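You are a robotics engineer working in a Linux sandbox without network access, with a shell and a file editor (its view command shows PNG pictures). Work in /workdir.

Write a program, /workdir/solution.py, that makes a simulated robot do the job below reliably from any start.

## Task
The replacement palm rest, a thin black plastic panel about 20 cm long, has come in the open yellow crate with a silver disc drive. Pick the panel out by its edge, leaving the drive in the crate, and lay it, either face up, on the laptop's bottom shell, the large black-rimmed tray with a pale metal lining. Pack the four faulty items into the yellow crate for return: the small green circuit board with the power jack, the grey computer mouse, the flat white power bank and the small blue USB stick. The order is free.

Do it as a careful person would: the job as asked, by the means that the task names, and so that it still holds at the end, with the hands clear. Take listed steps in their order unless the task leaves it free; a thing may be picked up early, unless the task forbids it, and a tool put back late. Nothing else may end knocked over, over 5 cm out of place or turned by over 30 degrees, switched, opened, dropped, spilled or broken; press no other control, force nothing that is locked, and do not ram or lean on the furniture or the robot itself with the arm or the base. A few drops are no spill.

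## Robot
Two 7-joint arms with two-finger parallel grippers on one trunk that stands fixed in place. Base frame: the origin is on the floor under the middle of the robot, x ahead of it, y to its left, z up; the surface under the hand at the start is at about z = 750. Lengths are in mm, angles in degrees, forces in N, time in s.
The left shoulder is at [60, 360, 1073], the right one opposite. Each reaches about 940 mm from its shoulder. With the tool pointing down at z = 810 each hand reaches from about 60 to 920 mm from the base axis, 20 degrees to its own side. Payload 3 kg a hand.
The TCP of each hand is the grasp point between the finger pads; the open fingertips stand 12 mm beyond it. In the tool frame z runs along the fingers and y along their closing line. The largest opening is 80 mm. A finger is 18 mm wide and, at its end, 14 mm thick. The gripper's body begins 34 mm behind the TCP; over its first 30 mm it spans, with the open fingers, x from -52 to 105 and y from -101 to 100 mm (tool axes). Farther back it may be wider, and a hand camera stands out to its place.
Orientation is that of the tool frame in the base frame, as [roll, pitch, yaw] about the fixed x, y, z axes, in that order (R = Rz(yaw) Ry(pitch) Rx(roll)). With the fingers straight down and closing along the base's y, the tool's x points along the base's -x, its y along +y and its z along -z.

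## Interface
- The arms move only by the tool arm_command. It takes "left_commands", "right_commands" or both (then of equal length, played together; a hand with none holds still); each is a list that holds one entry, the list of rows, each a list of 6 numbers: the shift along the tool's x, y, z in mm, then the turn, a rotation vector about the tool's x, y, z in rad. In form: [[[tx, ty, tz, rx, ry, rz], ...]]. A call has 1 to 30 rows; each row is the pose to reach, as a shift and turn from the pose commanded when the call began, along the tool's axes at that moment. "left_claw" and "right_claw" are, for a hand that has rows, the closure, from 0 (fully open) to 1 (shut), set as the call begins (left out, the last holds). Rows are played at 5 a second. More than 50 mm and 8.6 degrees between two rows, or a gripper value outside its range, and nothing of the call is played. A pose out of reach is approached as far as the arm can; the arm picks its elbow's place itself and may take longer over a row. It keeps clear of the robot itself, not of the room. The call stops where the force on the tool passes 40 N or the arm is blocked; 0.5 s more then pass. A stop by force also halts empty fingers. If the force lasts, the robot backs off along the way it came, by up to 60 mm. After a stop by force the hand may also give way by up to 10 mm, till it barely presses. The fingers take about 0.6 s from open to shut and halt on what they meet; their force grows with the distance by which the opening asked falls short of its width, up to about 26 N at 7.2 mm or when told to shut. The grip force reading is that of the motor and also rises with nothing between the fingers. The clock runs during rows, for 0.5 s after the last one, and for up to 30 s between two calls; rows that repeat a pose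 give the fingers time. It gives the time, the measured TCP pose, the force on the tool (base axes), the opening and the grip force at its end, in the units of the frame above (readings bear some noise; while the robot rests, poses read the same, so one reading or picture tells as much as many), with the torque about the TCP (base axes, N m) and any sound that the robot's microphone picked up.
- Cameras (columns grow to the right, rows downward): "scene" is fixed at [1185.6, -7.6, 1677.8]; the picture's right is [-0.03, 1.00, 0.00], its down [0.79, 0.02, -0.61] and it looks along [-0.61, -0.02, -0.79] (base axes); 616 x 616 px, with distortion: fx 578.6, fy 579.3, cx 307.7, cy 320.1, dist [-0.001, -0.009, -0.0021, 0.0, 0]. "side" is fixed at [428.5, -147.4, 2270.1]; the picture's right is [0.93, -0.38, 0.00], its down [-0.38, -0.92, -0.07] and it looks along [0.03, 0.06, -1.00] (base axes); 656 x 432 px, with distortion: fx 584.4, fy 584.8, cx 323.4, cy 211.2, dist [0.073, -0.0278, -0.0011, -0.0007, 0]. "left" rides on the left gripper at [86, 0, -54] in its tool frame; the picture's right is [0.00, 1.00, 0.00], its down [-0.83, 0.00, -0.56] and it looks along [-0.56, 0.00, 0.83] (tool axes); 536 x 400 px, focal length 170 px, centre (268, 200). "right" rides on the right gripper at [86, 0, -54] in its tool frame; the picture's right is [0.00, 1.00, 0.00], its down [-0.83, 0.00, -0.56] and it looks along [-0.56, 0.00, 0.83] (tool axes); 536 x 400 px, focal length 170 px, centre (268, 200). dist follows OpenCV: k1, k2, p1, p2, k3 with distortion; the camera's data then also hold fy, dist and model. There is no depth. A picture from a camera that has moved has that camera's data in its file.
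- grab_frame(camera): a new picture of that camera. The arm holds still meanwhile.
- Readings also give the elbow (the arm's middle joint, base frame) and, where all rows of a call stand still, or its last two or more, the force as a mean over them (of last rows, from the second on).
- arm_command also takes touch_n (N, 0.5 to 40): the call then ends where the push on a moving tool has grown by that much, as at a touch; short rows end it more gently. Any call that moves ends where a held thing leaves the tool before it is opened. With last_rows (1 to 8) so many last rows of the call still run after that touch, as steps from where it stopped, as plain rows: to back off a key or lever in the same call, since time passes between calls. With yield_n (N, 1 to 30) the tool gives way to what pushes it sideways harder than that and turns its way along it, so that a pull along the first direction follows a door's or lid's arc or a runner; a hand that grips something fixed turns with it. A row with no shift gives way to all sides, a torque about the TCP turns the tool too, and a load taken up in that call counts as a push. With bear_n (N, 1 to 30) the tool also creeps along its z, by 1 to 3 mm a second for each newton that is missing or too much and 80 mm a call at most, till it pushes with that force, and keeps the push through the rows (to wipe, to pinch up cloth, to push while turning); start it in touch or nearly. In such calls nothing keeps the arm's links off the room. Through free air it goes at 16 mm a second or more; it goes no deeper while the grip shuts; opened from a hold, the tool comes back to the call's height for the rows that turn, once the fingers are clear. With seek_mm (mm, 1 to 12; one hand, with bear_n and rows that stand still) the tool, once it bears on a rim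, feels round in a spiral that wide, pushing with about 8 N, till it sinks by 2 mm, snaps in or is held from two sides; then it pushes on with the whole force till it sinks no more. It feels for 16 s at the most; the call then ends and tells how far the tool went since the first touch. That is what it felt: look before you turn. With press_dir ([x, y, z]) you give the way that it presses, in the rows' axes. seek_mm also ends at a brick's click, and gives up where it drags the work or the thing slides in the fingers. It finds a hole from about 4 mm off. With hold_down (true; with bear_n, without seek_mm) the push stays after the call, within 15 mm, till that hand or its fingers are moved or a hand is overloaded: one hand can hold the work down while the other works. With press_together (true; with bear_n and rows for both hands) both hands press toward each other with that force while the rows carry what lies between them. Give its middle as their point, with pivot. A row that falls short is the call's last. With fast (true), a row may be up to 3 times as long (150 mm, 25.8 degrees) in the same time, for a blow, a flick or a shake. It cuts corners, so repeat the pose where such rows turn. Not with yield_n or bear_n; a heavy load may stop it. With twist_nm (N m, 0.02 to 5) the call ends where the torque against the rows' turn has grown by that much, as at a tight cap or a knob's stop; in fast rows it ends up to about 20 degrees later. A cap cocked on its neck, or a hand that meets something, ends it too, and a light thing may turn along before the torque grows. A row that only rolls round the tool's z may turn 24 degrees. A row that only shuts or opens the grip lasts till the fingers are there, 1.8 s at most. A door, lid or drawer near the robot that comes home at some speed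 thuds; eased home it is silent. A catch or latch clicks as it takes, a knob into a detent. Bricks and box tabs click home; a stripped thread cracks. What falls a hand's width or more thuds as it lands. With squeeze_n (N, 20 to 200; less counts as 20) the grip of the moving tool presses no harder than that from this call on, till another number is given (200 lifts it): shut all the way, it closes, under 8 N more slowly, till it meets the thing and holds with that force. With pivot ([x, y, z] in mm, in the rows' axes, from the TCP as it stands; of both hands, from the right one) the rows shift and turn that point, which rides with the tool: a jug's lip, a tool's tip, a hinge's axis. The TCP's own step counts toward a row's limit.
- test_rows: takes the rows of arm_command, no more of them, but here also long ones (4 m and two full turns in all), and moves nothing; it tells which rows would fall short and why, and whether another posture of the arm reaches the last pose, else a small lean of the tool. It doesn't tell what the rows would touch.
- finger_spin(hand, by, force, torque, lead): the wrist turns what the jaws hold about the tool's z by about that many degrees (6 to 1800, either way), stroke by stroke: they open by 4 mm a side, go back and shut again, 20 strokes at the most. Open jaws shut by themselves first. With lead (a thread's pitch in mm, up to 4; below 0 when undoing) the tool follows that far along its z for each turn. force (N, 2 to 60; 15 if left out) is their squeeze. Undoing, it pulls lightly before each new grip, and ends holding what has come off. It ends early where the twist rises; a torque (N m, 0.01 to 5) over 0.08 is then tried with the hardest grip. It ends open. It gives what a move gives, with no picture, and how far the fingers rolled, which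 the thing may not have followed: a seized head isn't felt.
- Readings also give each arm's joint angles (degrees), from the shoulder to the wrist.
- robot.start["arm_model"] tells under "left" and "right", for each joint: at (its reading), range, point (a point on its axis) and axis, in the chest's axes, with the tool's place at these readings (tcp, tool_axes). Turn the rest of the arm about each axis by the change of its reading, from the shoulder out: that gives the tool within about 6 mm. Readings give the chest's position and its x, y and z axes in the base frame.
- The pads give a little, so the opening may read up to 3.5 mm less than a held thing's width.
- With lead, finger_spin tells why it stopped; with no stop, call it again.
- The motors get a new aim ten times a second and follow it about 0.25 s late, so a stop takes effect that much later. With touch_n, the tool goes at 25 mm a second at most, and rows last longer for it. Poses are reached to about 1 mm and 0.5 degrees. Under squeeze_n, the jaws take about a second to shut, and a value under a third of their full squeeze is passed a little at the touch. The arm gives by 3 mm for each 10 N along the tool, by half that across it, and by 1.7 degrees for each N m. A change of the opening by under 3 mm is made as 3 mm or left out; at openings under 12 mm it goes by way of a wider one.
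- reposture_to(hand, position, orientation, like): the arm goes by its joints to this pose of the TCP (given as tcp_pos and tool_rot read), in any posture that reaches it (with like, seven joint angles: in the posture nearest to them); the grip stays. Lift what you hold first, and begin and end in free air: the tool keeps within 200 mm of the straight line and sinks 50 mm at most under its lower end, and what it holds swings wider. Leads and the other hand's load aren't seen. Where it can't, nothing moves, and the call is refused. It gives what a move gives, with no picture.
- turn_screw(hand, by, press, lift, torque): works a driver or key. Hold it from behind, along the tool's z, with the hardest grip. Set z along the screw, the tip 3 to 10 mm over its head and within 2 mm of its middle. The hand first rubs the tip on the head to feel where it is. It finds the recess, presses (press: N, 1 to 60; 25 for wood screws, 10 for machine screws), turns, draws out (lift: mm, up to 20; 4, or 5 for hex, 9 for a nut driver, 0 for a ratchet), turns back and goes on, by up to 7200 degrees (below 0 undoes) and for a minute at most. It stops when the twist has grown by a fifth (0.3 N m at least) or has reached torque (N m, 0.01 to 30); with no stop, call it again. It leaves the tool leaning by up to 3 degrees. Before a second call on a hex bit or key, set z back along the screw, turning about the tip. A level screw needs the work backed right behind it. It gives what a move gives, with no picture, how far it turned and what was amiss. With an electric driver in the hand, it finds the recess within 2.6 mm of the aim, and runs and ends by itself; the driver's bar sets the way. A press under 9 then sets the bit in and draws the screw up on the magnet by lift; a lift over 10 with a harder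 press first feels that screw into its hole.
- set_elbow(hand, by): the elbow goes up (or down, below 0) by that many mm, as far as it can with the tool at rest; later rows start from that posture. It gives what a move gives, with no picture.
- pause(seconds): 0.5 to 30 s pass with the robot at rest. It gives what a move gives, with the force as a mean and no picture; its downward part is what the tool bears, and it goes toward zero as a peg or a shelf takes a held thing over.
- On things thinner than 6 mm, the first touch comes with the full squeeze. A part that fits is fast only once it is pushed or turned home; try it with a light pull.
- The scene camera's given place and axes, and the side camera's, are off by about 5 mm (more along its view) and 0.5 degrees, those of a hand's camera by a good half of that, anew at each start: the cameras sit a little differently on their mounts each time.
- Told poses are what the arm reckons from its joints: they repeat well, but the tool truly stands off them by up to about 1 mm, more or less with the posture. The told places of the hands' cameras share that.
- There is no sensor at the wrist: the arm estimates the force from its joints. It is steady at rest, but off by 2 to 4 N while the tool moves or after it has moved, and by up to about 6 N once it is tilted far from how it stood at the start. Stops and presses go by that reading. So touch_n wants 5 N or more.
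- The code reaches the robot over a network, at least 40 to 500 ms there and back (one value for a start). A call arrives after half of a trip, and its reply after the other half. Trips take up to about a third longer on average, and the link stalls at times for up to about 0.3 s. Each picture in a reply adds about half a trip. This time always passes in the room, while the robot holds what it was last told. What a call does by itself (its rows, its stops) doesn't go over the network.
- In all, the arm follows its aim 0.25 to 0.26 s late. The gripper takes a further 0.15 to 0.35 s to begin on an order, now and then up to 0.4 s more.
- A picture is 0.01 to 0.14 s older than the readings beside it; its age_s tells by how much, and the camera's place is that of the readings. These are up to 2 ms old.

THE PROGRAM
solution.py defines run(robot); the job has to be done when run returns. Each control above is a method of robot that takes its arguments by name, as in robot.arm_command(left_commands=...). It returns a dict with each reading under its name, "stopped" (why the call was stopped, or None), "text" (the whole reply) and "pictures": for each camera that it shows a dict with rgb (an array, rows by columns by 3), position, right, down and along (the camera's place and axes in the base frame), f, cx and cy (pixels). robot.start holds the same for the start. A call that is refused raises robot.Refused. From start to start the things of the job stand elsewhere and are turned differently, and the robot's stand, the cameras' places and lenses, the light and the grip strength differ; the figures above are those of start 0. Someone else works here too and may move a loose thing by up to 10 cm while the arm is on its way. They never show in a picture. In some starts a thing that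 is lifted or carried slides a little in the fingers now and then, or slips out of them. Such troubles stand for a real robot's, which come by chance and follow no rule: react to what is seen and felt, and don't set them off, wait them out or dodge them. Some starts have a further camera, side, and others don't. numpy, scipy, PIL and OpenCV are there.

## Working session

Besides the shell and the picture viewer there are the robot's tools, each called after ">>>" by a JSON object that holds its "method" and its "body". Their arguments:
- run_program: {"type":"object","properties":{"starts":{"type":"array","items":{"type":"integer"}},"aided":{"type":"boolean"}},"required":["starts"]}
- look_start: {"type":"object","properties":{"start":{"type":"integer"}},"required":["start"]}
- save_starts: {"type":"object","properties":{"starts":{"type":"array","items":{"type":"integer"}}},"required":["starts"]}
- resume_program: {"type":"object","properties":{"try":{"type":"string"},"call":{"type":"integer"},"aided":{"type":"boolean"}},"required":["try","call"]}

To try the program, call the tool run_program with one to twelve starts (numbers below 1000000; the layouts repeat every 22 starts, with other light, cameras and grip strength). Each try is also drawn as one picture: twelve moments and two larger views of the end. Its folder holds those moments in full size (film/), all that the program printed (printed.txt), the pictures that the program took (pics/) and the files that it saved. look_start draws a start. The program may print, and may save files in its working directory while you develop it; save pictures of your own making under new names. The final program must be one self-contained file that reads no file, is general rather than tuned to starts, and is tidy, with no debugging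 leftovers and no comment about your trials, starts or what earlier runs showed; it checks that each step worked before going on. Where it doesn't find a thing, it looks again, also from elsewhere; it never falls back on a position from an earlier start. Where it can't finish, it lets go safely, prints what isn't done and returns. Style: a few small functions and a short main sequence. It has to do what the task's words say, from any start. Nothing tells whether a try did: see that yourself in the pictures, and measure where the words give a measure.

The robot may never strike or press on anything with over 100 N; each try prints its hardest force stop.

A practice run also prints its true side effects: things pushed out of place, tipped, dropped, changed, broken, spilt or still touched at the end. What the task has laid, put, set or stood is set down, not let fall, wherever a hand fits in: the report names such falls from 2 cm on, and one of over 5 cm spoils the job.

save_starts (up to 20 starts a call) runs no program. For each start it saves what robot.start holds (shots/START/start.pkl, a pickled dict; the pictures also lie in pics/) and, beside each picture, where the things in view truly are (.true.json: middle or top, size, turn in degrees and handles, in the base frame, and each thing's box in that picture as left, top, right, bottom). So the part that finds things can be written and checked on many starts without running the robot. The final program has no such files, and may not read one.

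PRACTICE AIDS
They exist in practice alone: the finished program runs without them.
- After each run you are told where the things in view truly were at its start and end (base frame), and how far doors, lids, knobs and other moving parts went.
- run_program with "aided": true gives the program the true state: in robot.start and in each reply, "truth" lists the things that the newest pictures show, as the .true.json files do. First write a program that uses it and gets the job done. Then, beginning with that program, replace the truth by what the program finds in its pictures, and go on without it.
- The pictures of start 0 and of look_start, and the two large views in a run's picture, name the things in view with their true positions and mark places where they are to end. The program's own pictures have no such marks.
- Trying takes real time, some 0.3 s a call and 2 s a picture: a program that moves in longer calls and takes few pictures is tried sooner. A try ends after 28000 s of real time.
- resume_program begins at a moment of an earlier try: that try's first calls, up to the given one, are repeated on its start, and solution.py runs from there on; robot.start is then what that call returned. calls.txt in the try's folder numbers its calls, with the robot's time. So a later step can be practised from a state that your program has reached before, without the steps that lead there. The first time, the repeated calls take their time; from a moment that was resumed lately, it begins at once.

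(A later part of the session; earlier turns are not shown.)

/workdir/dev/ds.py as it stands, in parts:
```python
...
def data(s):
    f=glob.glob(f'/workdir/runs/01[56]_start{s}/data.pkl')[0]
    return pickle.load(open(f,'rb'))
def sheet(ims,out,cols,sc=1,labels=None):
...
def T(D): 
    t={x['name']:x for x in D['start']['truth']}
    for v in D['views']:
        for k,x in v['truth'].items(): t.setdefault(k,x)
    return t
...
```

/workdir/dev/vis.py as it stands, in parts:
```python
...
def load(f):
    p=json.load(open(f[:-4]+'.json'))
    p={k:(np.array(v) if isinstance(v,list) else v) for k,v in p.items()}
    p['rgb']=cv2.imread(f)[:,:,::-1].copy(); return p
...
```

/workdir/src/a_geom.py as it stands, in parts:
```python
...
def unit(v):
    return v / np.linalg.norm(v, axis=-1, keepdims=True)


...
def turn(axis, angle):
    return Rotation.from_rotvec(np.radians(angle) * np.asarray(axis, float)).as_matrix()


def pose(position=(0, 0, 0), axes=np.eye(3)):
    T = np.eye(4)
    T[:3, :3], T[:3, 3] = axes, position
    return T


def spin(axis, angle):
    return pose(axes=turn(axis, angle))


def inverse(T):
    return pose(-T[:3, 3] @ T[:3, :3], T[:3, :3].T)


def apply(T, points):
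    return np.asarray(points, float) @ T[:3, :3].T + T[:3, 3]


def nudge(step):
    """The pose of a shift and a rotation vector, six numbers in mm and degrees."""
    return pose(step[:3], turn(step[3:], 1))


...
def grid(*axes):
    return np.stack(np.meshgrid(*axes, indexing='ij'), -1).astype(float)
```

```bash
cd /workdir/dev && python -c "
from ds import *
ims=[]
for s in (44,54,59,62):
    D=data(s)
    for h in ('left','right'):
        V=[v['rgb'] for v in D['views'] if v['hand']==h][:4]
        m=np.max(V,0); ims.append(m[230:310,140:400]*1.0)
    v=D['views'][0]; print(v['f'],v['cx'],v['cy'],v['rgb'].shape, v['tool'][1].T@(v['position']-v['tool'][0]))
sheet(ims,'a',2,3.5)
"
```

```text
170.0 268.0 200.0 (400, 536, 3) [ 85.36610516   0.6        -54.37488473]
170.0 268.0 200.0 (400, 536, 3) [ 8.59610450e+01 -4.48722085e-02 -5.35830825e+01]
170.0 268.0 200.0 (400, 536, 3) [ 85.79766633  -0.21168593 -54.89741015]
170.0 268.0 200.0 (400, 536, 3) [ 85.86893932  -1.12441231 -54.67440861]
```

View /workdir/v/a.png

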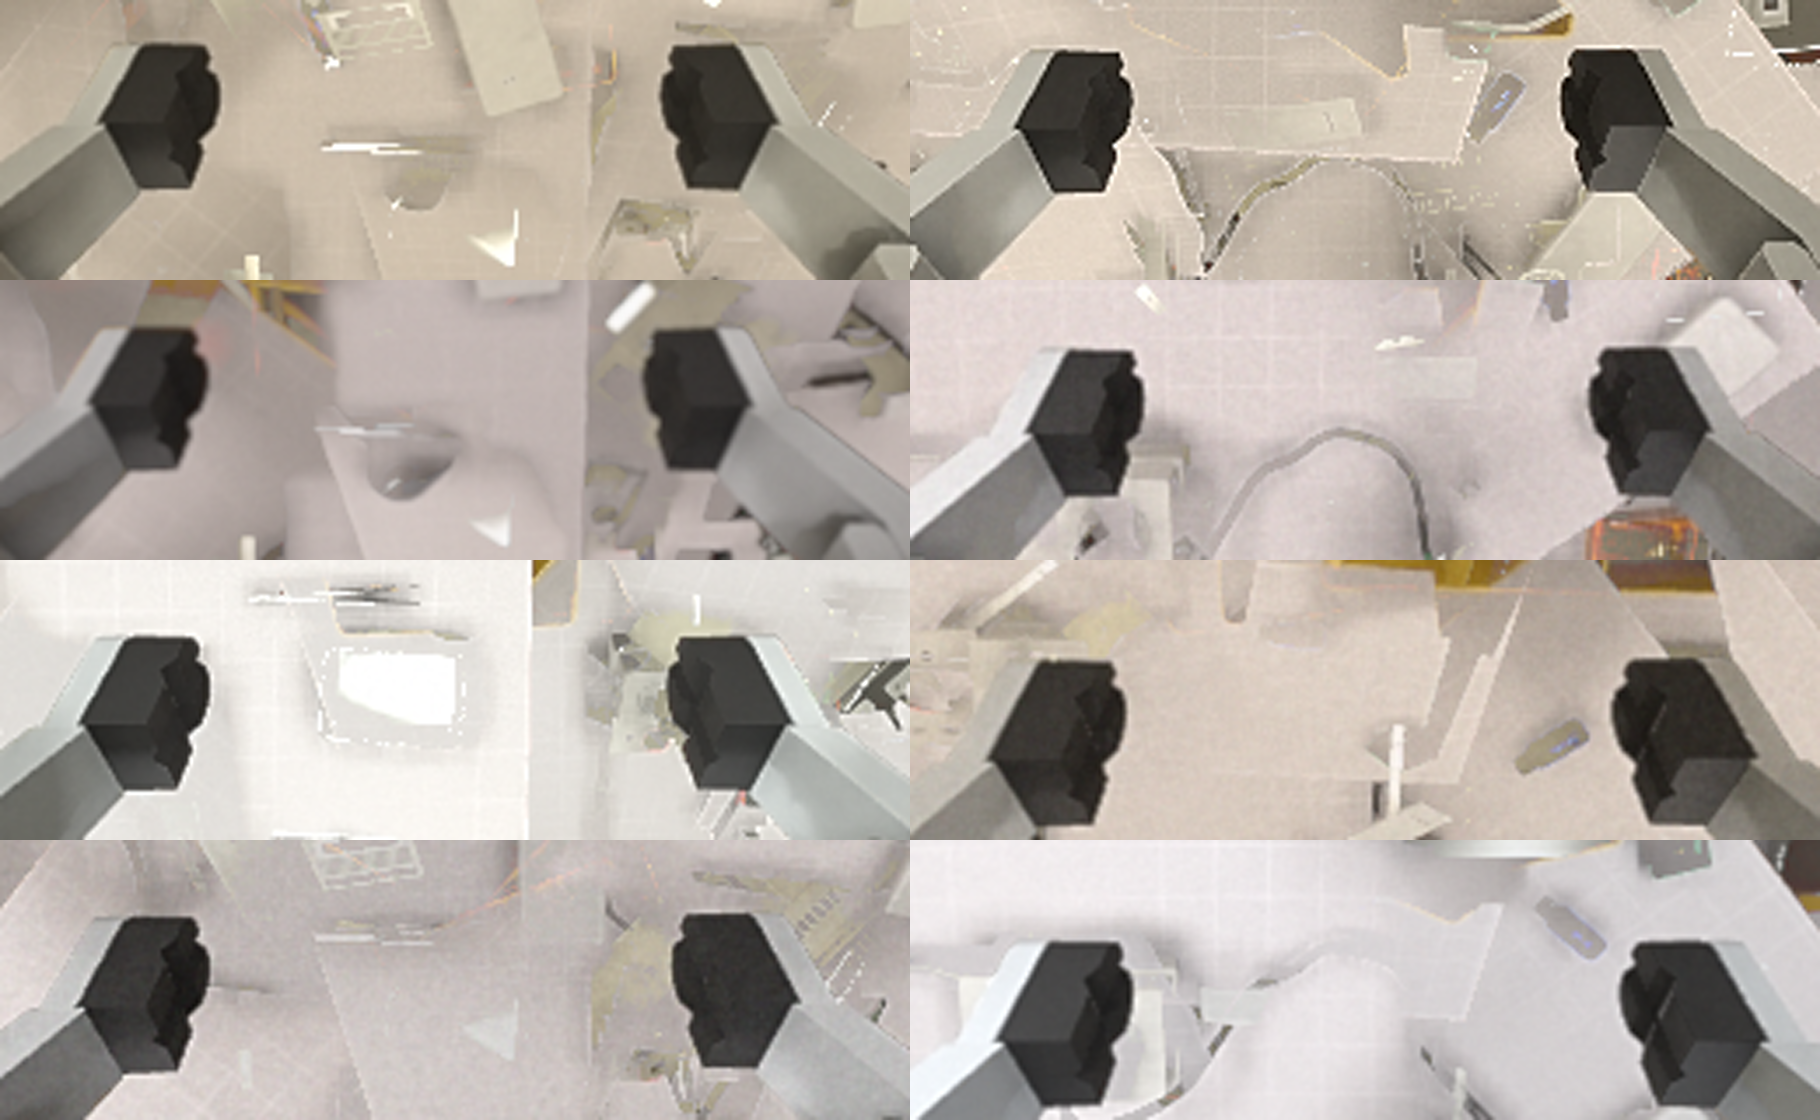

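```bash
cd /workdir/dev && cat > t2.py <<'E'
import sys,time,pickle
from ds import data,T,np,cv2
from scipy import ndimage
np.set_printoptions(precision=2,suppress=True,linewidth=200)
M=pickle.load(open('mounts.pkl','rb'))
def drop(profile):
    slope=-np.diff(ndimage.gaussian_filter1d(profile,0.7)); i=np.argmax(slope[1:-1])+1
    a,b,c=slope[i-1:i+2]; return i+0.5+0.5*(a-c)/(a-2*b+c)
def pads(ims):
    g=np.max(ims,0).mean(2); out=[]
    for half in (g[:,267::-1],g[:,268:]):
        u=drop(half[255:266,45:85].mean(0))+45; k=int(u)
        v=drop(half[228:266,k+8:k+18].mean(1))+228; k=int(round(v))
        u=drop(half[k+11:k+17,45:85].mean(0))+45
        out+=[u+.5,v+.5-200]
    return out
A=[];B=[]
for s in range(44,66):
    D=data(s)
    for h in('left','right'):
        V=[v['rgb'] for v in D['views'] if v['hand']==h][:4]
        A.append(pads(V)); B.append(M[s][h])
A=np.array(A);B=np.array(B)
print(A.mean(0),A.std(0))
F=np.c_[(A[:,2]-A[:,0])/2,(A[:,1]+A[:,3])/2,(A[:,0]+A[:,2])/2,(A[:,3]-A[:,1])]
X=np.c_[B,np.ones(len(B))]
for i in range(4):
    c=np.linalg.lstsq(X,F[:,i],rcond=None)[0]; print(c,(X@c-F[:,i]).std())
print(B.mean(0),B.std(0))
v=D['views'][0]; print(v['tool'][1].T@np.c_[v['right'],v['down'],v['along']])
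E
python t2.py
```

```text
[64.65 49.39 63.45 49.47] [2.81 4.24 4.65 4.23]
[-1.5   0.12  0.03  0.02 -4.29  0.69 -0.38] 0.7107369828066022
[ 0.05 -1.22  0.52  3.44 -2.43  0.24 49.93] 1.3813366499261568
[-0.02  0.09  0.55  0.22 -0.19  0.04 64.2 ] 0.5933525867940381
[ 0.01 -0.01 -0.01 -0.09 -0.87 -3.04  0.07] 0.2897036579389847
[ 0.08  0.21 -0.29 -0.01  0.03 -0.01] [1.95 2.19 4.2  0.19 0.17 0.17]
[[ 0.   -0.83 -0.56]
 [ 1.    0.   -0.  ]
 [ 0.   -0.56  0.83]]
```

```bash
cd /workdir && cat > src/b_view.py <<'E'

# ---------------------------------------------------------------- pictures

def edge_of(profile):
    """Where a row of brightness values falls most steeply, to a fraction of a pixel."""
    fall = -np.diff(ndimage.gaussian_filter1d(profile, 0.7))
    i = np.argmax(fall[1:-1]) + 1
    return i + 0.5 + 0.5 * (fall[i - 1] - fall[i + 1]) / min(fall[i - 1] - 2 * fall[i] + fall[i + 1], -1e-6)


def camera_mount(pictures):
    """How a hand's camera sits off its told place, from where it shows the open fingers' black pads."""
    grey = np.max([picture['rgb'] for picture in pictures], 0).mean(2)
    inner, top = [], []
    for half in (grey[:, 267::-1], grey[:, 268:]):
        column = 45 + int(edge_of(half[255:266, 45:85].mean(0)))
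        top.append(228 + edge_of(half[228:266, column + 8:column + 18].mean(1)))
        inner.append(45.5 + edge_of(half[round(top[-1]) + 11:round(top[-1]) + 17, 45:85].mean(0)))
    forward = 106 * (1 - 64.2 / np.mean(inner))
    mount = np.array([(inner[0] - inner[1]) * (106 - forward) / 340,
                      28.5 - (np.mean(top) - 199.5) * (97 - forward) / 170, forward, 0, 0, (top[0] - top[1]) / 3])
    return mount if np.all(abs(mount) < [10, 10, 18, 1, 1, 1.2]) else np.zeros(6)


class View:
    """A picture from a hand camera, with its place and its colours relative to the white bench mat."""

    def __init__(self, picture, mount):
        self.focal, self.centre = picture['f'], np.array([picture['cx'], picture['cy']]) - 0.5
        axes = np.column_stack([picture[k] for k in ('right', 'down', 'along')])
        self.pose = pose(picture['position'], axes) @ nudge(mount)
        self.eye = self.pose[:3, 3]
        rgb = np.asarray(picture['rgb'], np.float32)
        self.clear = np.ones(rgb.shape[:2], np.float32)
        self.clear[314:] = self.clear[238:, 140:212] = self.clear[238:, 324:396] = 0
        self.clear[270:, 70:212] = self.clear[270:, 324:466] = 0
        flat = (grid(*map(np.arange, rgb.shape[:2]))[..., ::-1] - self.centre) / self.focal
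        self.rays = np.dstack([flat, np.ones(rgb.shape[:2])]) @ self.pose[:3, :3].T
        self.ground = self.eye + self.rays * (TABLE - self.eye[2]) / np.minimum(self.rays[..., 2:], -1e-3)
        on_bench = (abs(self.ground[..., 0] - 650) < 450) & (abs(self.ground[..., 1]) < 600) & (self.clear > 0)
        pale = rgb[on_bench & (rgb.min(2) > 0.7 * rgb.max(2))]
        low, high = np.percentile(pale.sum(1), [60, 92])
        self.rgb = rgb / pale[(pale.sum(1) >= low) & (pale.sum(1) <= high)].mean(0)

    def project(self, points):
        local = (points - self.eye) @ self.pose[:3, :3]
        return self.centre + self.focal * local[..., :2] / np.maximum(local[..., 2:], 1e-3)

    def sample(self, image, points):
        pixels = np.clip(self.project(points), -9, 9999).astype(np.float32)
        return cv2.remap(image, pixels, None, cv2.INTER_LINEAR)

E
cat > dev/env.py <<'E'
import sys,time,pickle,glob
from ds import data,T,sheet,boxsegs
import os
for f in sorted(glob.glob('/workdir/src/*.py')): exec(compile(open(f).read(),f,'exec'))
np.set_printoptions(precision=2,suppress=True,linewidth=200)
def views(D):
    m={h:camera_mount([v for v in D['views'] if v['hand']==h][:4]) for h in HANDS}
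    V=[]
    for v in D['views']:
        w=View(v,m[v['hand']]); w.tag=v['tag']; w.hand=v['hand']; w.raw=v['rgb']; V.append(w)
    return V
E
cat > dev/t3.py <<'E'
from env import *
S={}
def add(n,v,P):
    ok=v.sample(v.clear,P)>.99; S.setdefault(n,[]).append(v.sample(v.rgb,P)[ok])
for s in range(44,66):
    D=data(s); t=T(D); V=views(D)
    def top(n,f=.7,dz=0):
        o=t[n]; R=turn(Z,o['yaw']); g=grid(np.linspace(-.5,.5,9)*f*o['size'][0],np.linspace(-.5,.5,9)*f*o['size'][1],[0])[:,:,0]
        return g@R.T+[*o['centre'][:2],o['foot_top_z'][1]+dz]
    for v in V:
        for n in ('usb stick','power jack board','power bank','computer mouse'):
            if v.tag==n: add(n,v,top(n,.6,-3))
        if v.tag[0]=='c' and len(v.tag)==2:
            if t['palm rest']['tilt']==0:
                add('drive',v,top('disc drive',.85)); P=top('palm rest',.93,-4); add('panel',v,P[:1]); add('panel',v,P[:,-1:])
            elif s%22 in(10,15,16,19) and v.tag=='c2': add('crate',v,top('parts bin',.5,-60))
        if v.tag=='shell': add('shell',v,top('laptop bottom shell',.6,-12))
        if v.tag=='over':
            e=t['laptop bottom shell']['centre'][0]-466; sg=1 if v.hand=='left' else -1
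            add('platform',v,grid(np.linspace(60,140,9),np.linspace(-300,300,9),[740])[:,:,0])
            if e>330: add('floor',v,grid(np.linspace(e-80,e-20,9),sg*np.linspace(400,450,9),[750])[:,:,0])
            if sg>0: add('red',v,grid(np.linspace(e+20,e+150,9),np.linspace(650,800,9),[750])[:,:,0])
            else: add('mat',v,grid(np.linspace(e+20,e+220,9),np.linspace(-750,-560,9),[750])[:,:,0])
for n,a in S.items():
    a=np.vstack(a); h=cv2.cvtColor(a[None].astype(np.float32),cv2.COLOR_RGB2HSV)[0]; h[:,0]=(h[:,0]+60)%360-60
    print(n.ljust(18),*[np.percentile(h[:,i],[1,10,50,90,99]) for i in range(3)])
E
cd dev && python t3.py
```

```text
platform           [-31.79  49.92 194.64 229.59 280.19] [0.   0.02 0.04 0.07 0.17] [0.09 0.17 0.23 0.42 0.84]
floor              [21.87 24.74 27.52 29.63 31.17] [0.18 0.21 0.42 0.56 0.6 ] [0.38 0.42 0.48 0.57 0.66]
mat                [-53.12 -18.56  57.75 237.25 293.36] [0.   0.   0.01 0.01 0.02] [0.9  0.99 1.04 1.1  1.23]
drive              [ 50.35  59.33  78.43 173.59 223.24] [0.01 0.03 0.05 0.09 0.14] [0.44 0.55 0.74 1.13 1.48]
panel              [-54.57 -14.75  78.86 259.14 295.43] [0.01 0.02 0.04 0.1  0.22] [0.1  0.14 0.21 0.48 0.84]
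shell              [ 45.79  53.59  60.42  83.37 200.64] [0.02 0.05 0.11 0.15 0.25] [0.17 0.35 0.66 0.87 1.17]
computer mouse     [ 87.71 184.13 202.2  211.69 227.06] [0.01 0.03 0.05 0.06 0.07] [0.26 0.51 0.66 0.76 0.86]
red                [ 2.91  5.26  7.42 10.08 30.06] [0.34 0.43 0.53 0.65 0.71] [0.24 0.27 0.31 0.36 0.46]
usb stick          [-23.38 220.26 222.76 224.49 231.54] [0.01 0.11 0.43 0.56 0.59] [0.21 0.56 0.74 0.96 1.13]
power jack board   [ 34.06  53.91 146.98 150.72 155.26] [0.13 0.2  0.41 0.51 0.55] [0.46 0.51 0.56 0.77 0.99]
power bank         [ 61.09 123.27 146.49 172.45 238.74] [0.   0.01 0.02 0.03 0.04] [0.89 0.98 1.03 1.06 1.08]
crate              [40.78 41.96 44.37 46.12 46.89] [0.6  0.64 0.71 0.83 0.87] [0.36 0.42 0.71 0.85 0.96]
```

```bash
cd /workdir/dev && cat > t4.py <<'E'
from env import *
ims=[];lab=[]
for s in range(44,66):
    D=data(s); t=T(D); V=views(D)
    for n,z in(('power bank',764),('computer mouse',770)):
      for tag in (n,'over'):
        v=[v for v in V if v.tag==tag and v.hand==('left' if n[0]=='p' else 'right')][0]
        c=t[n]['centre']; P=grid(np.arange(-90,90,1)+c[0],np.arange(-90,90,1)+c[1],[z])[:,:,0]
        ims.append(v.sample(v.rgb,P)*210); lab.append(s%22)
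sheet([ims[4*i+k] for k in range(4) for i in range(22)],'a',11,1,[i for k in range(4) for i in range(22)])
E
python t4.py
```

```text
(no output)
```

View /workdir/v/a.png

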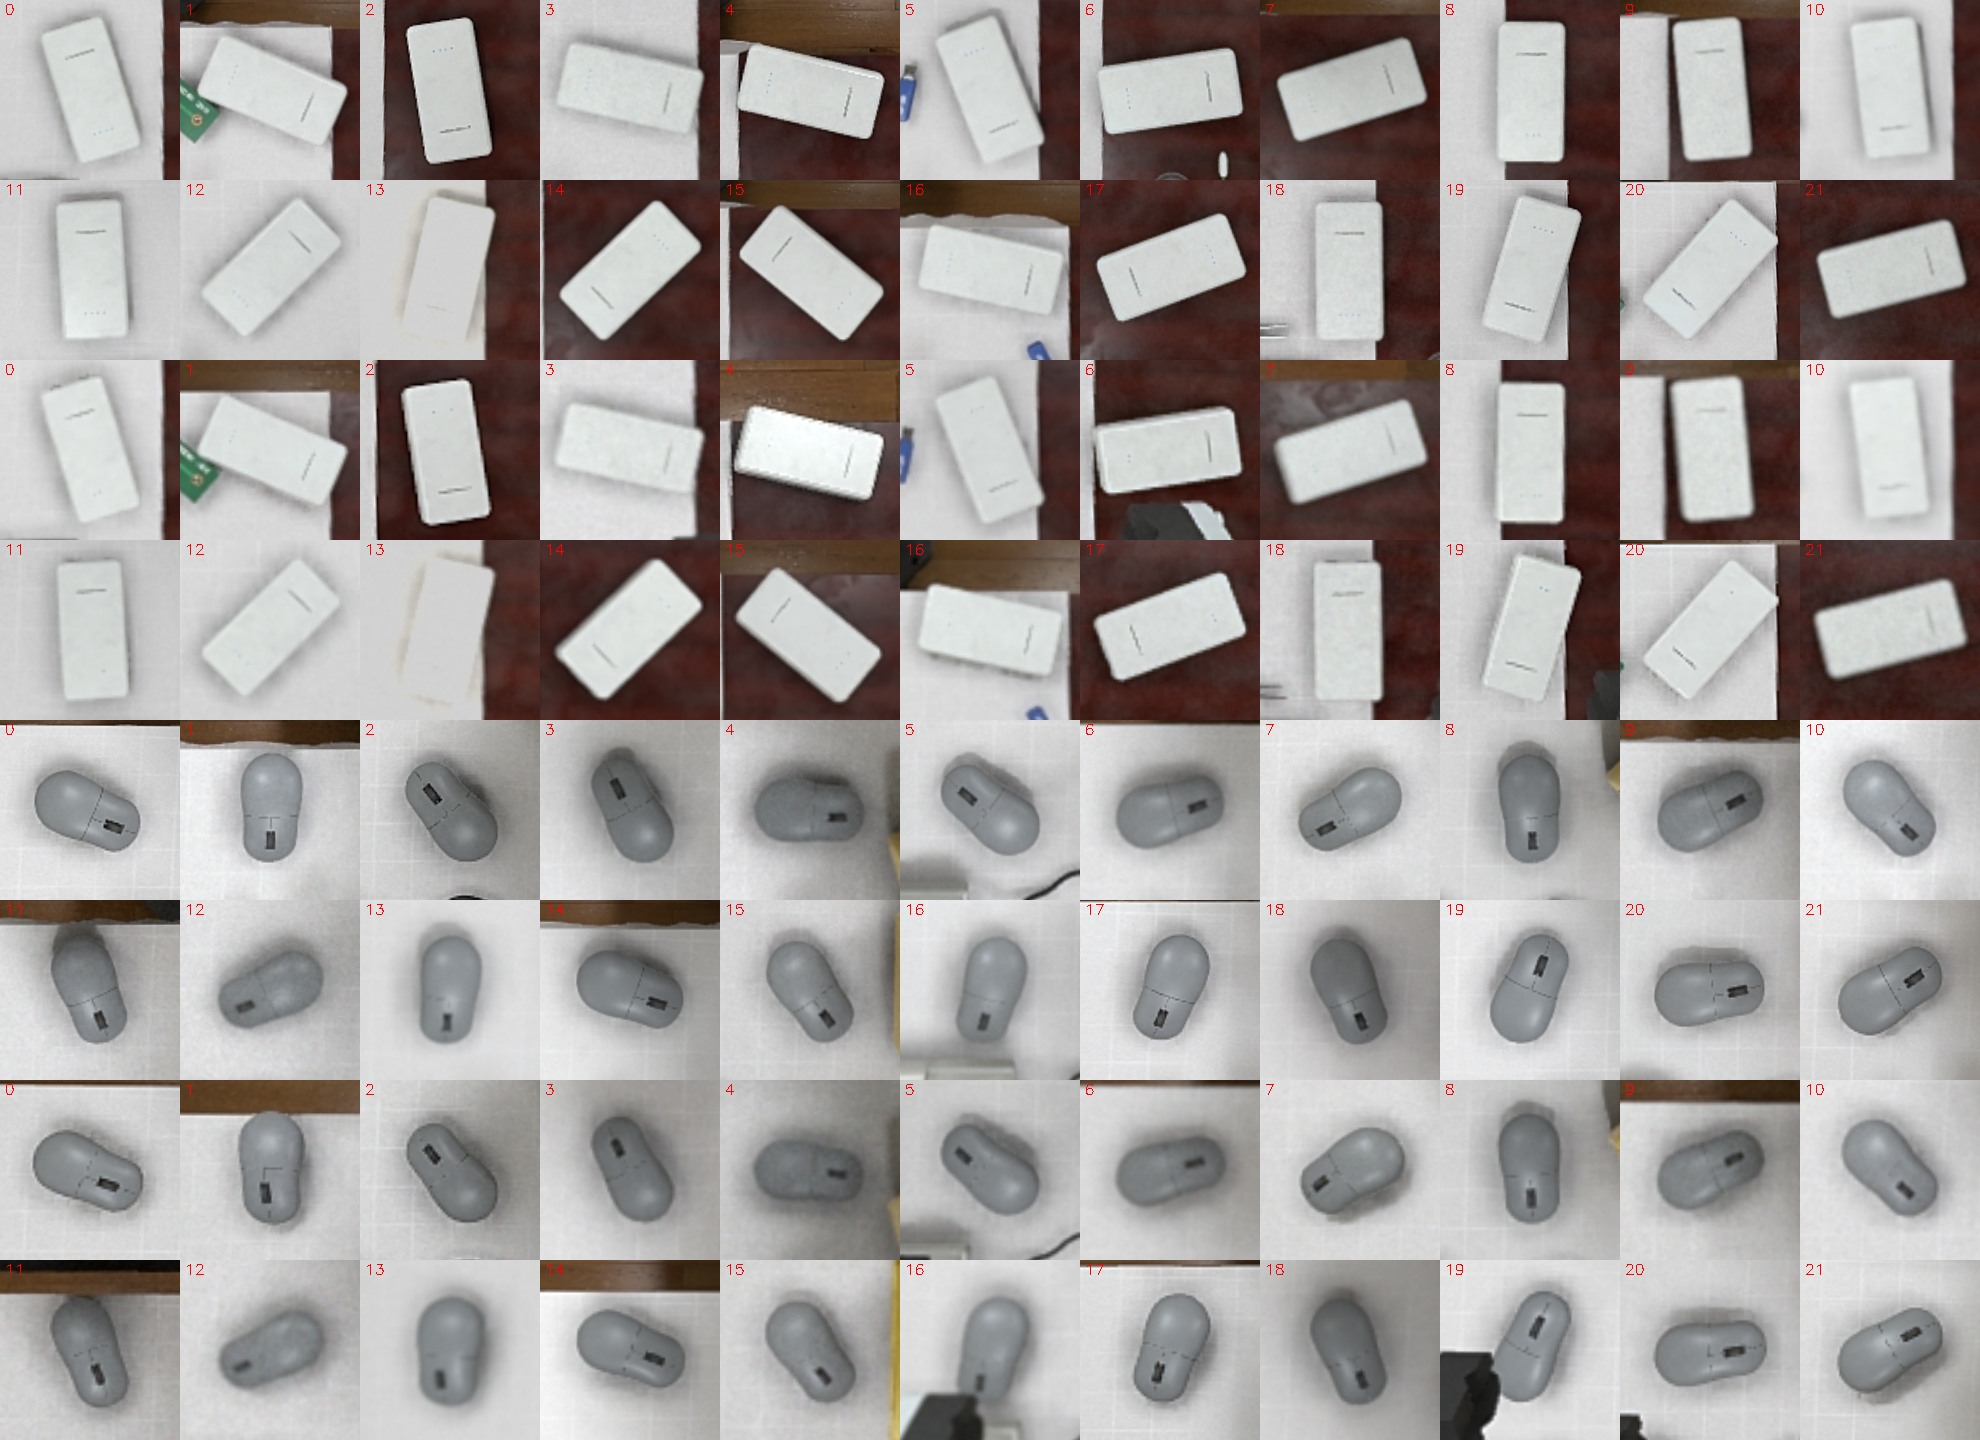

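```bash
cd /workdir/dev && cat > t5.py <<'E'
from env import *
ims=[]
for s in (46,49,53,62):
    D=data(s); t=T(D); V=views(D); c=t['palm rest']['centre']
    for i in (1,2,8):
        v=V[i]; P=grid(np.arange(-115,115,.4)+c[0],np.arange(-125,125,.4)+c[1],[886])[:,:,0]
        im=np.ascontiguousarray(np.clip(v.sample(v.rgb,P),0,1.2)**.7*220)
        for g in range(-100,101,20):
            cv2.line(im,(int((g+125)*2.5),0),(int((g+125)*2.5),14),(255,0,0)); cv2.line(im,(0,int((g+115)*2.5)),(14,int((g+115)*2.5)),(255,0,0))
        for x in(-89,89):
            for y in(-102,102): cv2.circle(im,(int((y+125)*2.5),int((x+115)*2.5)),3,(255,0,0),-1)
        ims.append(im)
sheet(ims[:9],'a',3)
E
python t5.py
```

```text
(no output)
```

View /workdir/v/a.png

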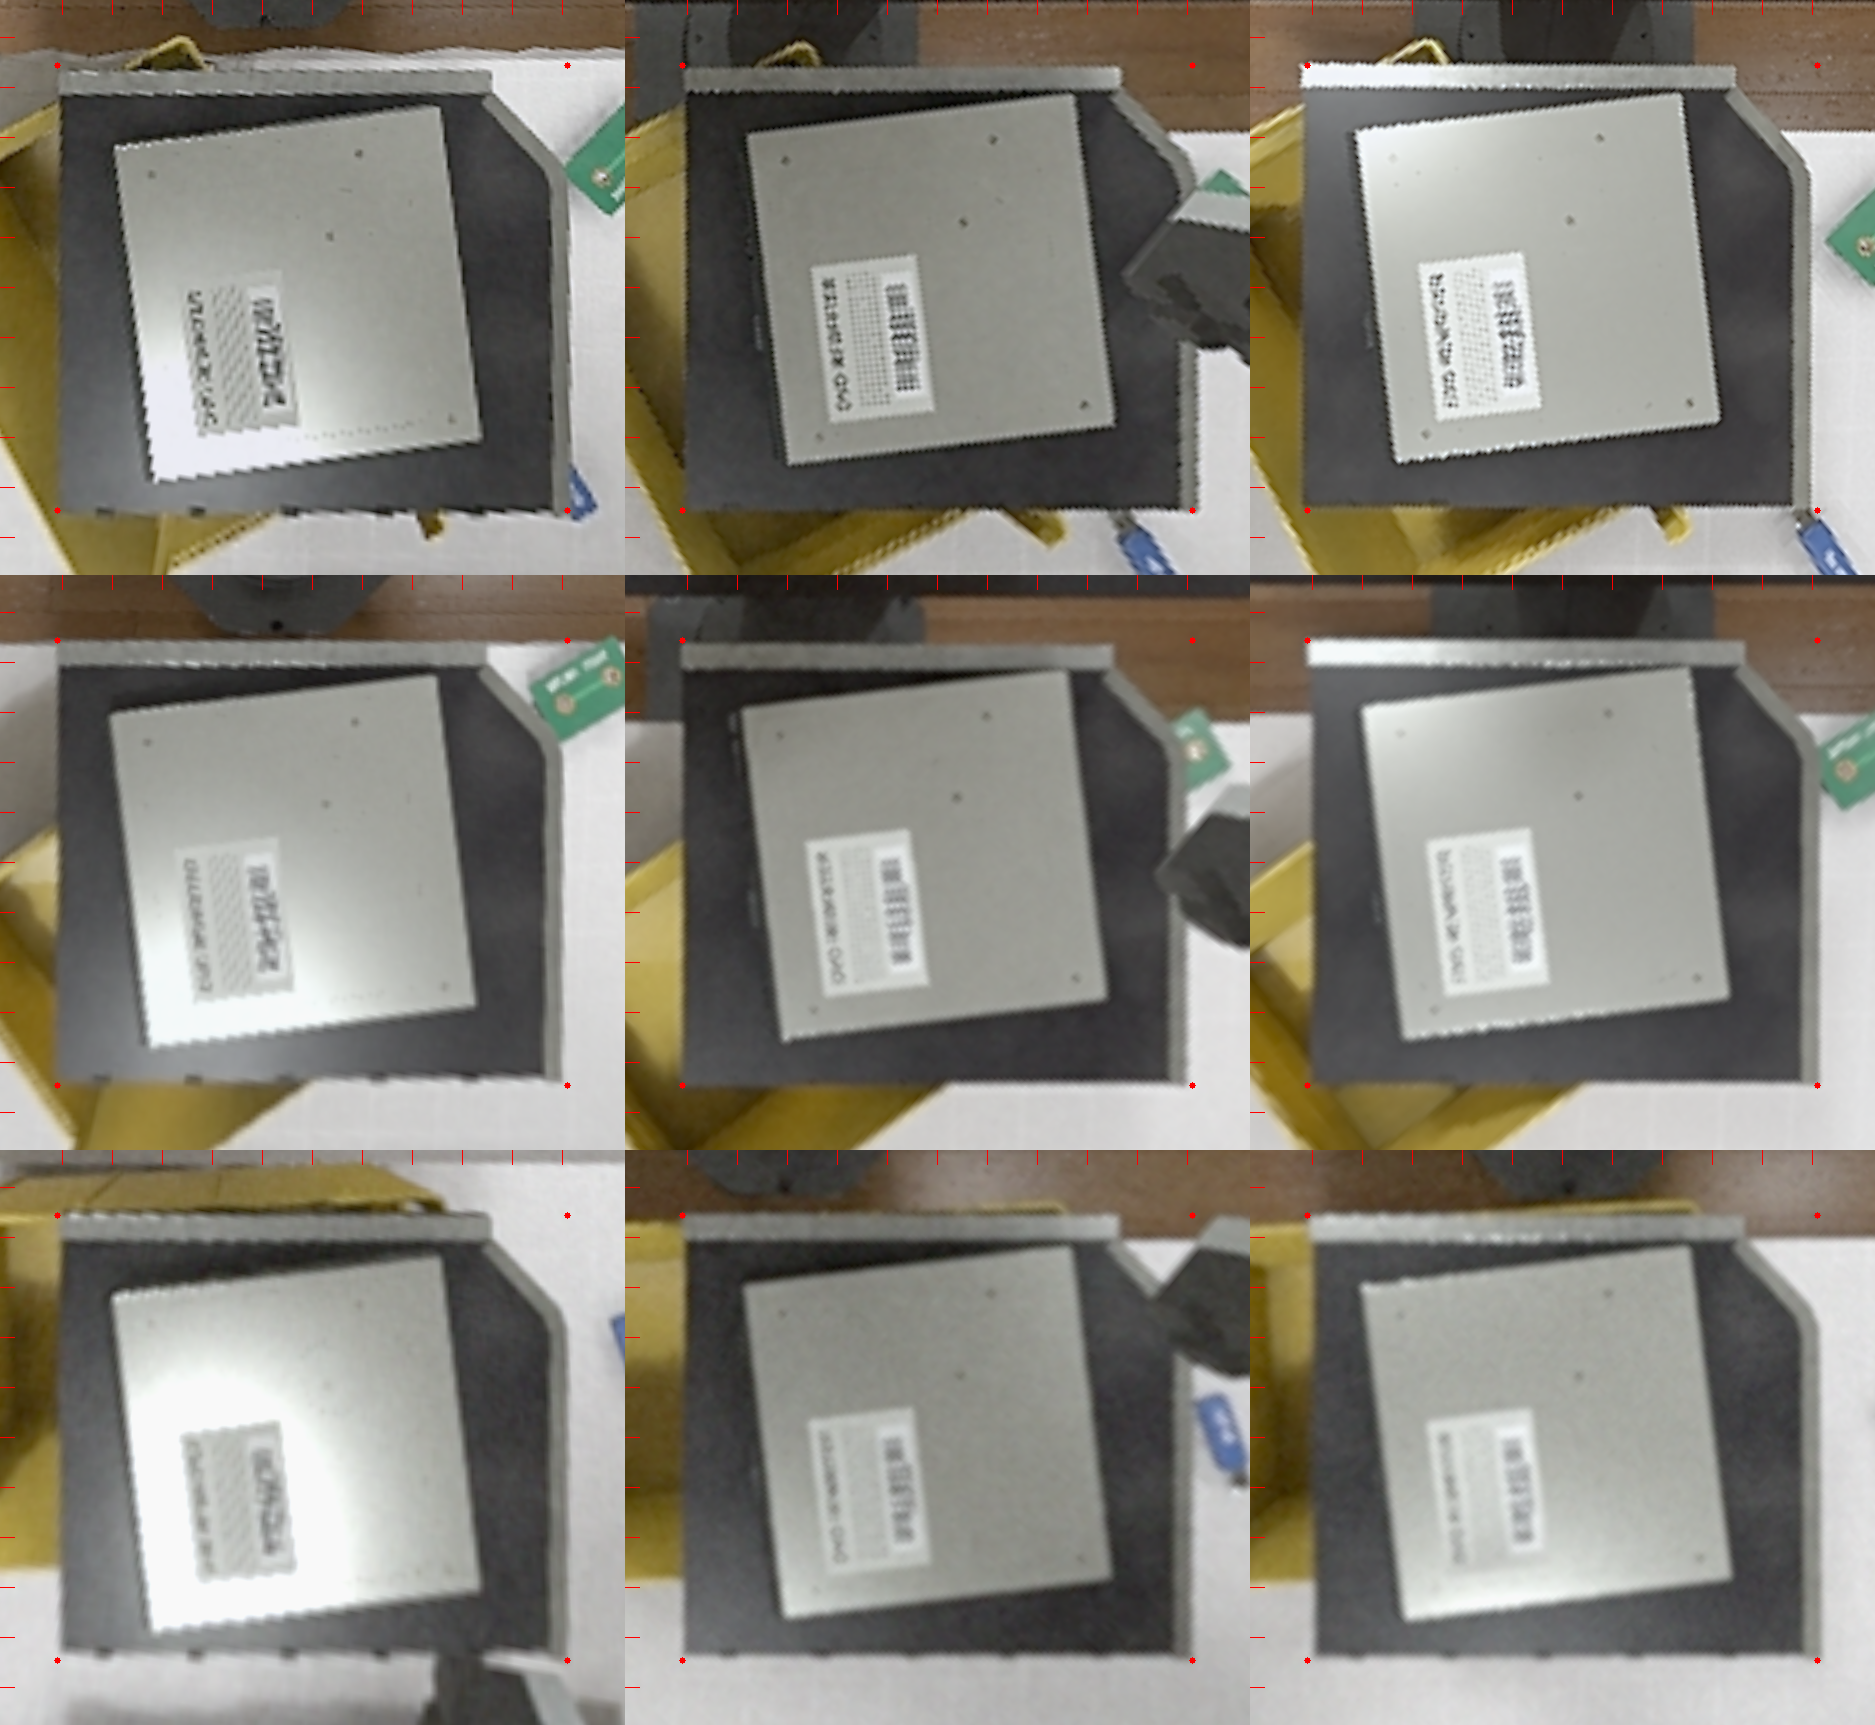

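```bash
cd /workdir && python - <<'E'
s=open('src/b_view.py').read()
s=s.replace("""        self.rgb = rgb / pale[(pale.sum(1) >= low) & (pale.sum(1) <= high)].mean(0)
""","""        self.rgb = rgb / pale[(pale.sum(1) >= low) & (pale.sum(1) <= high)].mean(0)
        self.hue, self.sat, self.light = cv2.split(cv2.cvtColor(cv2.GaussianBlur(self.rgb, None, 0.6), cv2.COLOR_RGB2HSV))
        self.yellow = (abs(self.hue - 45) < 9) & (self.sat > 0.4) & (self.light > 0.15)
        self.dark = (self.light < 0.42) & (self.sat * self.light < 0.08)
        self.grey = (self.light < 0.85) & (self.sat < 0.2)
""")
s=s.replace("return cv2.remap(image, pixels, None, cv2.INTER_LINEAR)","""rows = pixels.reshape(len(pixels), -1, 2)
        values = cv2.remap(np.asarray(image, np.float32), rows, None, cv2.INTER_LINEAR)
        return values.reshape(pixels.shape[:-1] + image.shape[2:])""")
open('src/b_view.py','w').write(s)
E
cat > src/c_find.py <<'E'

# ---------------------------------------------------------------- finding the crate and the panel

# Crate axes: x across, y toward the back wall, origin under its middle on the bench.
CRATE_X, CRATE_Y, CRATE_RIM, CRATE_FRONT, CRATE_FLOOR = 75.0, 117.5, 125.0, 74.0, 4.0
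CRATE_CORNERS = grid([-CRATE_X, CRATE_X], [-CRATE_Y, CRATE_Y], [0, CRATE_RIM]).reshape(-1, 3)
# Panel axes: origin in the middle of the plain face; the other face has lips along -x and +y.
PANEL_X, PANEL_Y, PANEL_THICK, PANEL_LIP = 88.5, 101.5, 9.0, 13.0
PANEL_OUTLINE = np.array([[PANEL_X, -PANEL_Y], [PANEL_X, PANEL_Y], [-48, PANEL_Y], [-PANEL_X, 72], [-PANEL_X, -PANEL_Y]])
PANEL_CORNERS = np.vstack([np.c_[PANEL_OUTLINE, [0] * 5], np.c_[PANEL_OUTLINE, [PANEL_THICK] + [PANEL_LIP] * 4]])


def along_outline(corners, count):
    """Points spread along each side of a closed polygon."""
    share = (np.arange(count)[:, None] + 0.5) / count
    return corners[:, None] * (1 - share) + np.roll(corners, -1, 0)[:, None] * share


def behind_crate(crate, eye, points):
    """Which points a wall of the crate hides from the eye."""
    start, ends = apply(inverse(crate), eye), apply(inverse(crate), points)
    hidden = np.zeros(ends.shape[:-1], bool)
    for axis, place, top in ((0, -CRATE_X, CRATE_RIM), (0, CRATE_X, CRATE_RIM), (1, CRATE_Y, CRATE_RIM), (1, -CRATE_Y, CRATE_FRONT)):
        share = (place - start[axis]) / (ends[..., axis] - start[axis] + 1e-9)
        hit = start + share[..., None] * (ends - start)
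        hidden |= (abs(share - 0.5) < 0.5) & (abs(hit[..., 1 - axis]) < (CRATE_Y, CRATE_X)[axis]) & (hit[..., 2] < top)
    return hidden


def best_pose(evidence, cells, model, places, turns, spread):
    """Starting from many guesses, the pose that puts the model's points on the most evidence."""
    random, origin, size = np.random.default_rng(0), cells[0, 0, 0], cells[1, 1, 1] - cells[0, 0, 0]
    evidence = np.pad(evidence, 1, constant_values=-1)
    for scale in np.geomspace(1, 0.08, 12):
        points = places[:, None] + model @ turns.as_matrix().transpose(0, 2, 1)
        index = np.clip(np.rint((points - origin) / size) + 1, 0, np.array(evidence.shape) - 1).astype(int)
        score = evidence[index[..., 0], index[..., 1], index[..., 2]].mean(1)
        best = np.argsort(-score)[:max(10, int(300 * scale))]
        found = pose(places[best[0]], turns[best[0]].as_matrix())
        parents = np.resize(best, 4000)
        steps = random.normal(size=(4000, 6)) * spread * scale * (np.arange(4000) >= len(best))[:, None]
        places, turns = places[parents] + steps[:, :3], Rotation.from_rotvec(steps[:, 3:], degrees=True) * turns[parents]
    return found, score.max()


def outline_steps(view, image, corners, reach):
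    """Along a convex body's outline in a view: points, normals, and how far off and how strongly the image rises."""
    hull = cv2.convexHull(view.project(corners).astype(np.float32), returnPoints=False)[:, 0]
    side = view.project(np.roll(corners[hull], -1, 0)) - view.project(corners[hull])
    long = np.linalg.norm(side, axis=1) > 9
    points = along_outline(corners[hull], 14)[long].reshape(-1, 3)
    normals = np.repeat(unit(side[long] @ [[0, -1], [1, 0]]), 14, 0)
    steps = np.arange(-reach - 1, reach + 1.1, 0.25)
    probes = (view.project(points)[:, None] + steps[:, None] * normals[:, None]).astype(np.float32)
    if not len(points):
        return points, normals, np.zeros(0), np.zeros(0)
    values = cv2.remap(np.where(view.clear > 0, image, np.nan).astype(np.float32), probes, None, cv2.INTER_LINEAR, borderValue=np.nan)
    rise = np.nan_to_num(values[:, 8:] - values[:, :-8]) * np.isfinite(values).all(1, keepdims=True)
    peak = np.maximum(rise - 0.7 * rise.max(1, keepdims=True), 0) + 1e-9
    return points, normals, peak @ steps[4:-4] / peak.sum(1), np.maximum(rise.max(1), 0)


def fit_outline(views, images, corners, T, free, seen):
    """Move a body until its outline lies where the images rise; gives the pose and the share of outline that fits."""
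    moves = np.eye(6)[free]
    for reach in (5, 5, 3, 3, 2, 1.5):
        slopes, gaps, weights = [], [], []
        for view, image in zip(views, images):
            points, normals, gap, rise = outline_steps(view, image, apply(T, corners), reach)
            local = apply(inverse(T), points)
            shifts = [view.project(apply(T @ nudge(move), local)) - view.project(points) for move in moves]
            slopes.append((np.array(shifts) * normals).sum(2).T)
            gaps.append(gap)
            weights.append(np.clip(rise / 0.2 - 0.2, 0, 1) * seen(view, local, points))
        slope, gap, weight = map(np.concatenate, (slopes, gaps, weights))
        weight = weight / (1 + (gap / (0.4 * reach)) ** 2) ** 2
        T = T @ nudge(np.linalg.solve(slope.T * weight @ slope + 0.05 * np.eye(len(free)), slope.T * weight @ gap) @ moves)
    return T, weight.sum() / max(len(weight), 1)


def find_crate(views):
    """The crate's pose, or None: the open box that is yellow in all views, where nothing lies in front of it."""
    cells = grid(np.arange(150, 850, 8), np.arange(-500, 500, 8), TABLE + np.arange(4, 130, 12))
    votes = [view.sample(view.clear * np.where(view.yellow, 1, np.where(view.grey, -0.3, -1.5)), cells) for view in views]
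    evidence = np.mean(votes, 0)
    box = grid(np.linspace(-70, 70, 5), np.linspace(-112, 112, 7), [4, 64, 124]).reshape(-1, 3)
    box = box[(abs(box[:, 0]) == 70) | (box[:, 1] == 112) | (box[:, 2] < 70)]
    spots = cells[:, :, 0][evidence.max(2) >= 0.4 * evidence.max()]
    random = np.random.default_rng(0)
    places = spots[random.integers(len(spots), size=8000)] * [1, 1, 0] + TABLE * Z
    turns = Rotation.from_euler('z', random.uniform(0, 360, 8000), degrees=True)
    rough, score = best_pose(evidence, cells, box, places, turns, [20, 20, 0, 0, 0, 12])
    images = [np.where(view.dark, np.nan, np.clip((view.rgb[..., 2] - view.rgb[..., 1]) / view.light.clip(0.1), -0.6, 0)) for view in views]

    def seen(view, local, points):
        return (local[:, 1] > 1 - CRATE_Y) | (local[:, 2] < CRATE_RIM - 1)

    fits = [fit_outline(views, images, CRATE_CORNERS, rough @ spin(Z, half), [0, 1, 5], seen) for half in (0, 180)]
    find_crate.info = score, fits[0][1], fits[1][1]
    return fits[0][0]


def find_panel(views, crate, centre):
    """The panel's pose near centre, or None: the thin plate whose rim is dark in all views."""
    cells = grid(np.arange(max(centre[0] - 260, 185), centre[0] + 260, 6), centre[1] + np.arange(-260, 260, 6), np.arange(TABLE - 2, 990, 6))
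    votes = [view.sample(view.clear * np.where(view.dark, 1, np.where(view.grey, 0, -1.5)), cells)
             * ~behind_crate(crate, view.eye, cells) for view in views]
    evidence = np.mean(votes, 0)
    rim = np.vstack([along_outline(np.c_[PANEL_OUTLINE, [4] * 5] * share, 7).reshape(-1, 3) for share in (0.97, 0.82)])
    random = np.random.default_rng(0)
    turns = Rotation.random(30000, random_state=0)
    spots = cells[evidence >= 0.7 * evidence.max()]
    places = spots[random.integers(len(spots), size=30000)] - turns.apply(rim[random.integers(len(rim), size=30000)])
    rough, score = best_pose(evidence, cells, rim, places, turns, [12, 12, 12, 8, 8, 8])
    images = [np.maximum(view.rgb.max(2) * 2.5 - view.rgb.min(2) * 1.5, 0.2).clip(0, 1) for view in views]

    def seen(view, local, points):
        return ~behind_crate(crate, view.eye, points)

    twins = [rough @ pose(4.5 * Z) @ spin(Z, yaw) @ spin(X, flip) @ pose(-4.5 * Z) for yaw in (0, 90, 180, 270) for flip in (0, 180)]
    fits = [fit_outline(views, images, PANEL_CORNERS, twin, range(6), seen) for twin in twins]
    find_panel.info = score, np.array(sorted(f[1] for f in fits))[::-1][:3], np.argmax([f[1] for f in fits])
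    return max(fits, key=lambda fit: fit[1])[0]

E
cat > dev/t6.py <<'E'
from env import *
R={}
for s in (map(int,sys.argv[1:]) if sys.argv[1:] else range(44,66)):
    D=data(s); t=T(D); V=[v for v in views(D) if v.tag in('c1','c2','c3')]
    t0=time.time(); C=find_crate(V); t1=time.time(); P=find_panel(V,C,C[:3,3]); t2=time.time()
    c=t['parts bin']; e=C[:2,3]-c['centre'][:2]; ey=(np.degrees(np.arctan2(C[1,0],C[0,0]))-c['yaw']+180)%360-180
    p=t['palm rest']; pe=apply(P,[0,0,6.5])-p['centre']; z=apply(P,PANEL_CORNERS)[:,2]
    print(s%22,np.r_[e,ey].round(1),np.array(find_crate.info),'|',pe.round(1),'tilt %.1f/%d'%(np.degrees(np.arccos(P[2,2])),p['tilt']),'yaw %.1f'%np.degrees(np.arctan2(P[1,0],P[0,0])),(np.r_[z.min(),z.max()]-p['foot_top_z']).round(1),'%.2f'%find_panel.info[0],*find_panel.info[1:],'%.1f %.1f'%(t1-t0,t2-t1))
    R[s]=C,P
pickle.dump(R,open('fits.pkl','wb'))
E
cd dev && python t6.py
```

```text
0 [108.  -35.2 -51.2] [0.09 0.   0.  ] | [ 2.5 -3.8 -9.5] tilt 178.3/0 yaw -0.5 [-14.1  -5.9] 0.67 [0.25 0.23 0.22] 4 0.3 0.9
1 [-0.3  2.   0.6] [0.68 0.19 0.16] | [-167.7  -62.6   11.8] tilt 92.2/48 yaw -90.6 [-4.7 51.1] 0.94 [0.06 0.04 0.03] 0 0.3 0.9
2 [ 30.3 -51.9   3.1] [0.01 0.05 0.02] | [-164.7   -2.3  -36.3] tilt 100.9/0 yaw -98.9 [-163.7   90.1] 0.94 [0.06 0.06 0.04] 2 0.3 0.9
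3 [ 31.9 -30.9 138. ] [0.2  0.02 0.01] | [-0.6  0.9 -5.3] tilt 3.0/0 yaw 0.8 [-10.7  -1.7] 0.65 [0.25 0.21 0.2 ] 5 0.3 0.9
4 [ 71.2 -37.5 -34.1] [0.27 0.02 0.02] | [-11.8 -12.6   8.1] tilt 6.0/0 yaw 90.0 [-1.9 17.1] 0.78 [0.2  0.18 0.17] 4 0.3 0.8
5 [-3.5  0.8  1.8] [-0.11  0.07  0.08] | [-162.    -1.8  -30.6] tilt 100.4/0 yaw -82.4 [-135.4   95.8] 0.94 [0.07 0.06 0.05] 0 0.3 0.8
6 [ 170.4  -13.2 -171.6] [0.08 0.02 0.02] | [409.5  19.8 -71.8] tilt 37.6/0 yaw -0.7 [-127.7  -16.9] 0.64 [0.12 0.11 0.1 ] 4 0.3 0.8
7 [ 37.3 -58.8  90.8] [0.07 0.01 0.01] | [ 9.7  0.4 -1.8] tilt 5.9/0 yaw 0.3 [-11.5   7. ] 0.67 [0.27 0.26 0.25] 0 0.3 0.8
8 [-2.   1.9 -0.3] [-0.01  0.1   0.11] | [-167.6  -36.7  -17. ] tilt 91.8/0 yaw -91.1 [-123.3  107.1] 0.93 [0.04 0.02 0.02] 5 0.3 0.9
9 [  1.1  -3.9 178.3] [-0.03  0.07  0.09] | [-253.7  -53.7  -47.2] tilt 72.0/0 yaw 92.9 [-152.5   57.1] 0.94 [0.08 0.07 0.06] 2 0.3 0.9
10 [-2.9  2.4 -1.1] [0.8  0.17 0.11] | [219.1  67.2  -8.9] tilt 64.0/84 yaw -3.3 [ -4.3 -13.4] 0.63 [0.2  0.18 0.17] 4 0.3 1.0
11 [-0.7  1.6 -0.3] [0.07 0.17 0.14] | [-44.6  21.1  12.5] tilt 81.2/54 yaw 26.5 [-5.3 32.9] 0.67 [0.04 0.03 0.03] 3 0.3 0.9
12 [  5.5 -48.8   4.1] [0.31 0.02 0.01] | [-216.9  -13.    -6.5] tilt 96.3/62 yaw -86.5 [-24.7  33.9] 0.95 [0.06 0.03 0.02] 0 0.2 0.8
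13 [-4.1 -4.3 -0.7] [-0.15  0.1   0.12] | [-181.9   41.2  -30.8] tilt 94.1/0 yaw 92.8 [-135.8   96.7] 0.94 [0.05 0.03 0.03] 0 0.3 0.9
14 [-0.8  2.   0.3] [-0.19  0.19  0.15] | [-203.8  -83.1  -50.1] tilt 71.6/0 yaw 92.2 [-151.1   49.8] 0.95 [0.07 0.06 0.04] 2 0.3 0.9
15 [0.7 1.9 0.1] [0.76 0.21 0.15] | [-127.   -13.8   -5.7] tilt 73.0/63 yaw -19.0 [-19.5   8.1] 0.93 [0.06 0.05 0.04] 1 0.3 0.8
16 [12.6  1.8 -0.1] [0.71 0.11 0.02] | [26.3  9.7 -9.3] tilt 82.6/63 yaw -8.6 [-21.3   3.6] 0.80 [0.21 0.2  0.19] 5 0.3 0.8
17 [-2.5 -0.6  0.1] [-0.09  0.15  0.08] | [-174.3   91.6  -21.8] tilt 87.1/0 yaw -94.4 [-126.9  105.6] 0.92 [0.04 0.04 0.02] 0 0.3 0.8
18 [152.2   7.3  37.7] [0.03 0.   0.01] | [416.8  12.6 -74.8] tilt 37.4/0 yaw 91.3 [-137.1  -13.5] 0.66 [0.15 0.13 0.12] 3 0.3 0.8
19 [ 16.9  14.2 167.9] [0.66 0.04 0.02] | [ 0.1 -0.1  0.3] tilt 68.5/67 yaw -9.0 [-0.5 -0. ] 0.73 [0.43 0.29 0.27] 4 0.3 0.9
20 [ 2.4  7.7 -1.9] [-0.02  0.07  0.07] | [-216.7  -11.7  -34.2] tilt 91.7/0 yaw -88.4 [-141.9   93.2] 0.94 [0.04 0.03 0.03] 0 0.3 0.7
21 [164.3   2.6 178.2] [0.19 0.03 0.03] | [415.1 -18.2 -75.4] tilt 37.5/0 yaw -87.3 [-141.3  -10.4] 0.67 [0.1  0.1  0.08] 7 0.3 0.8
```

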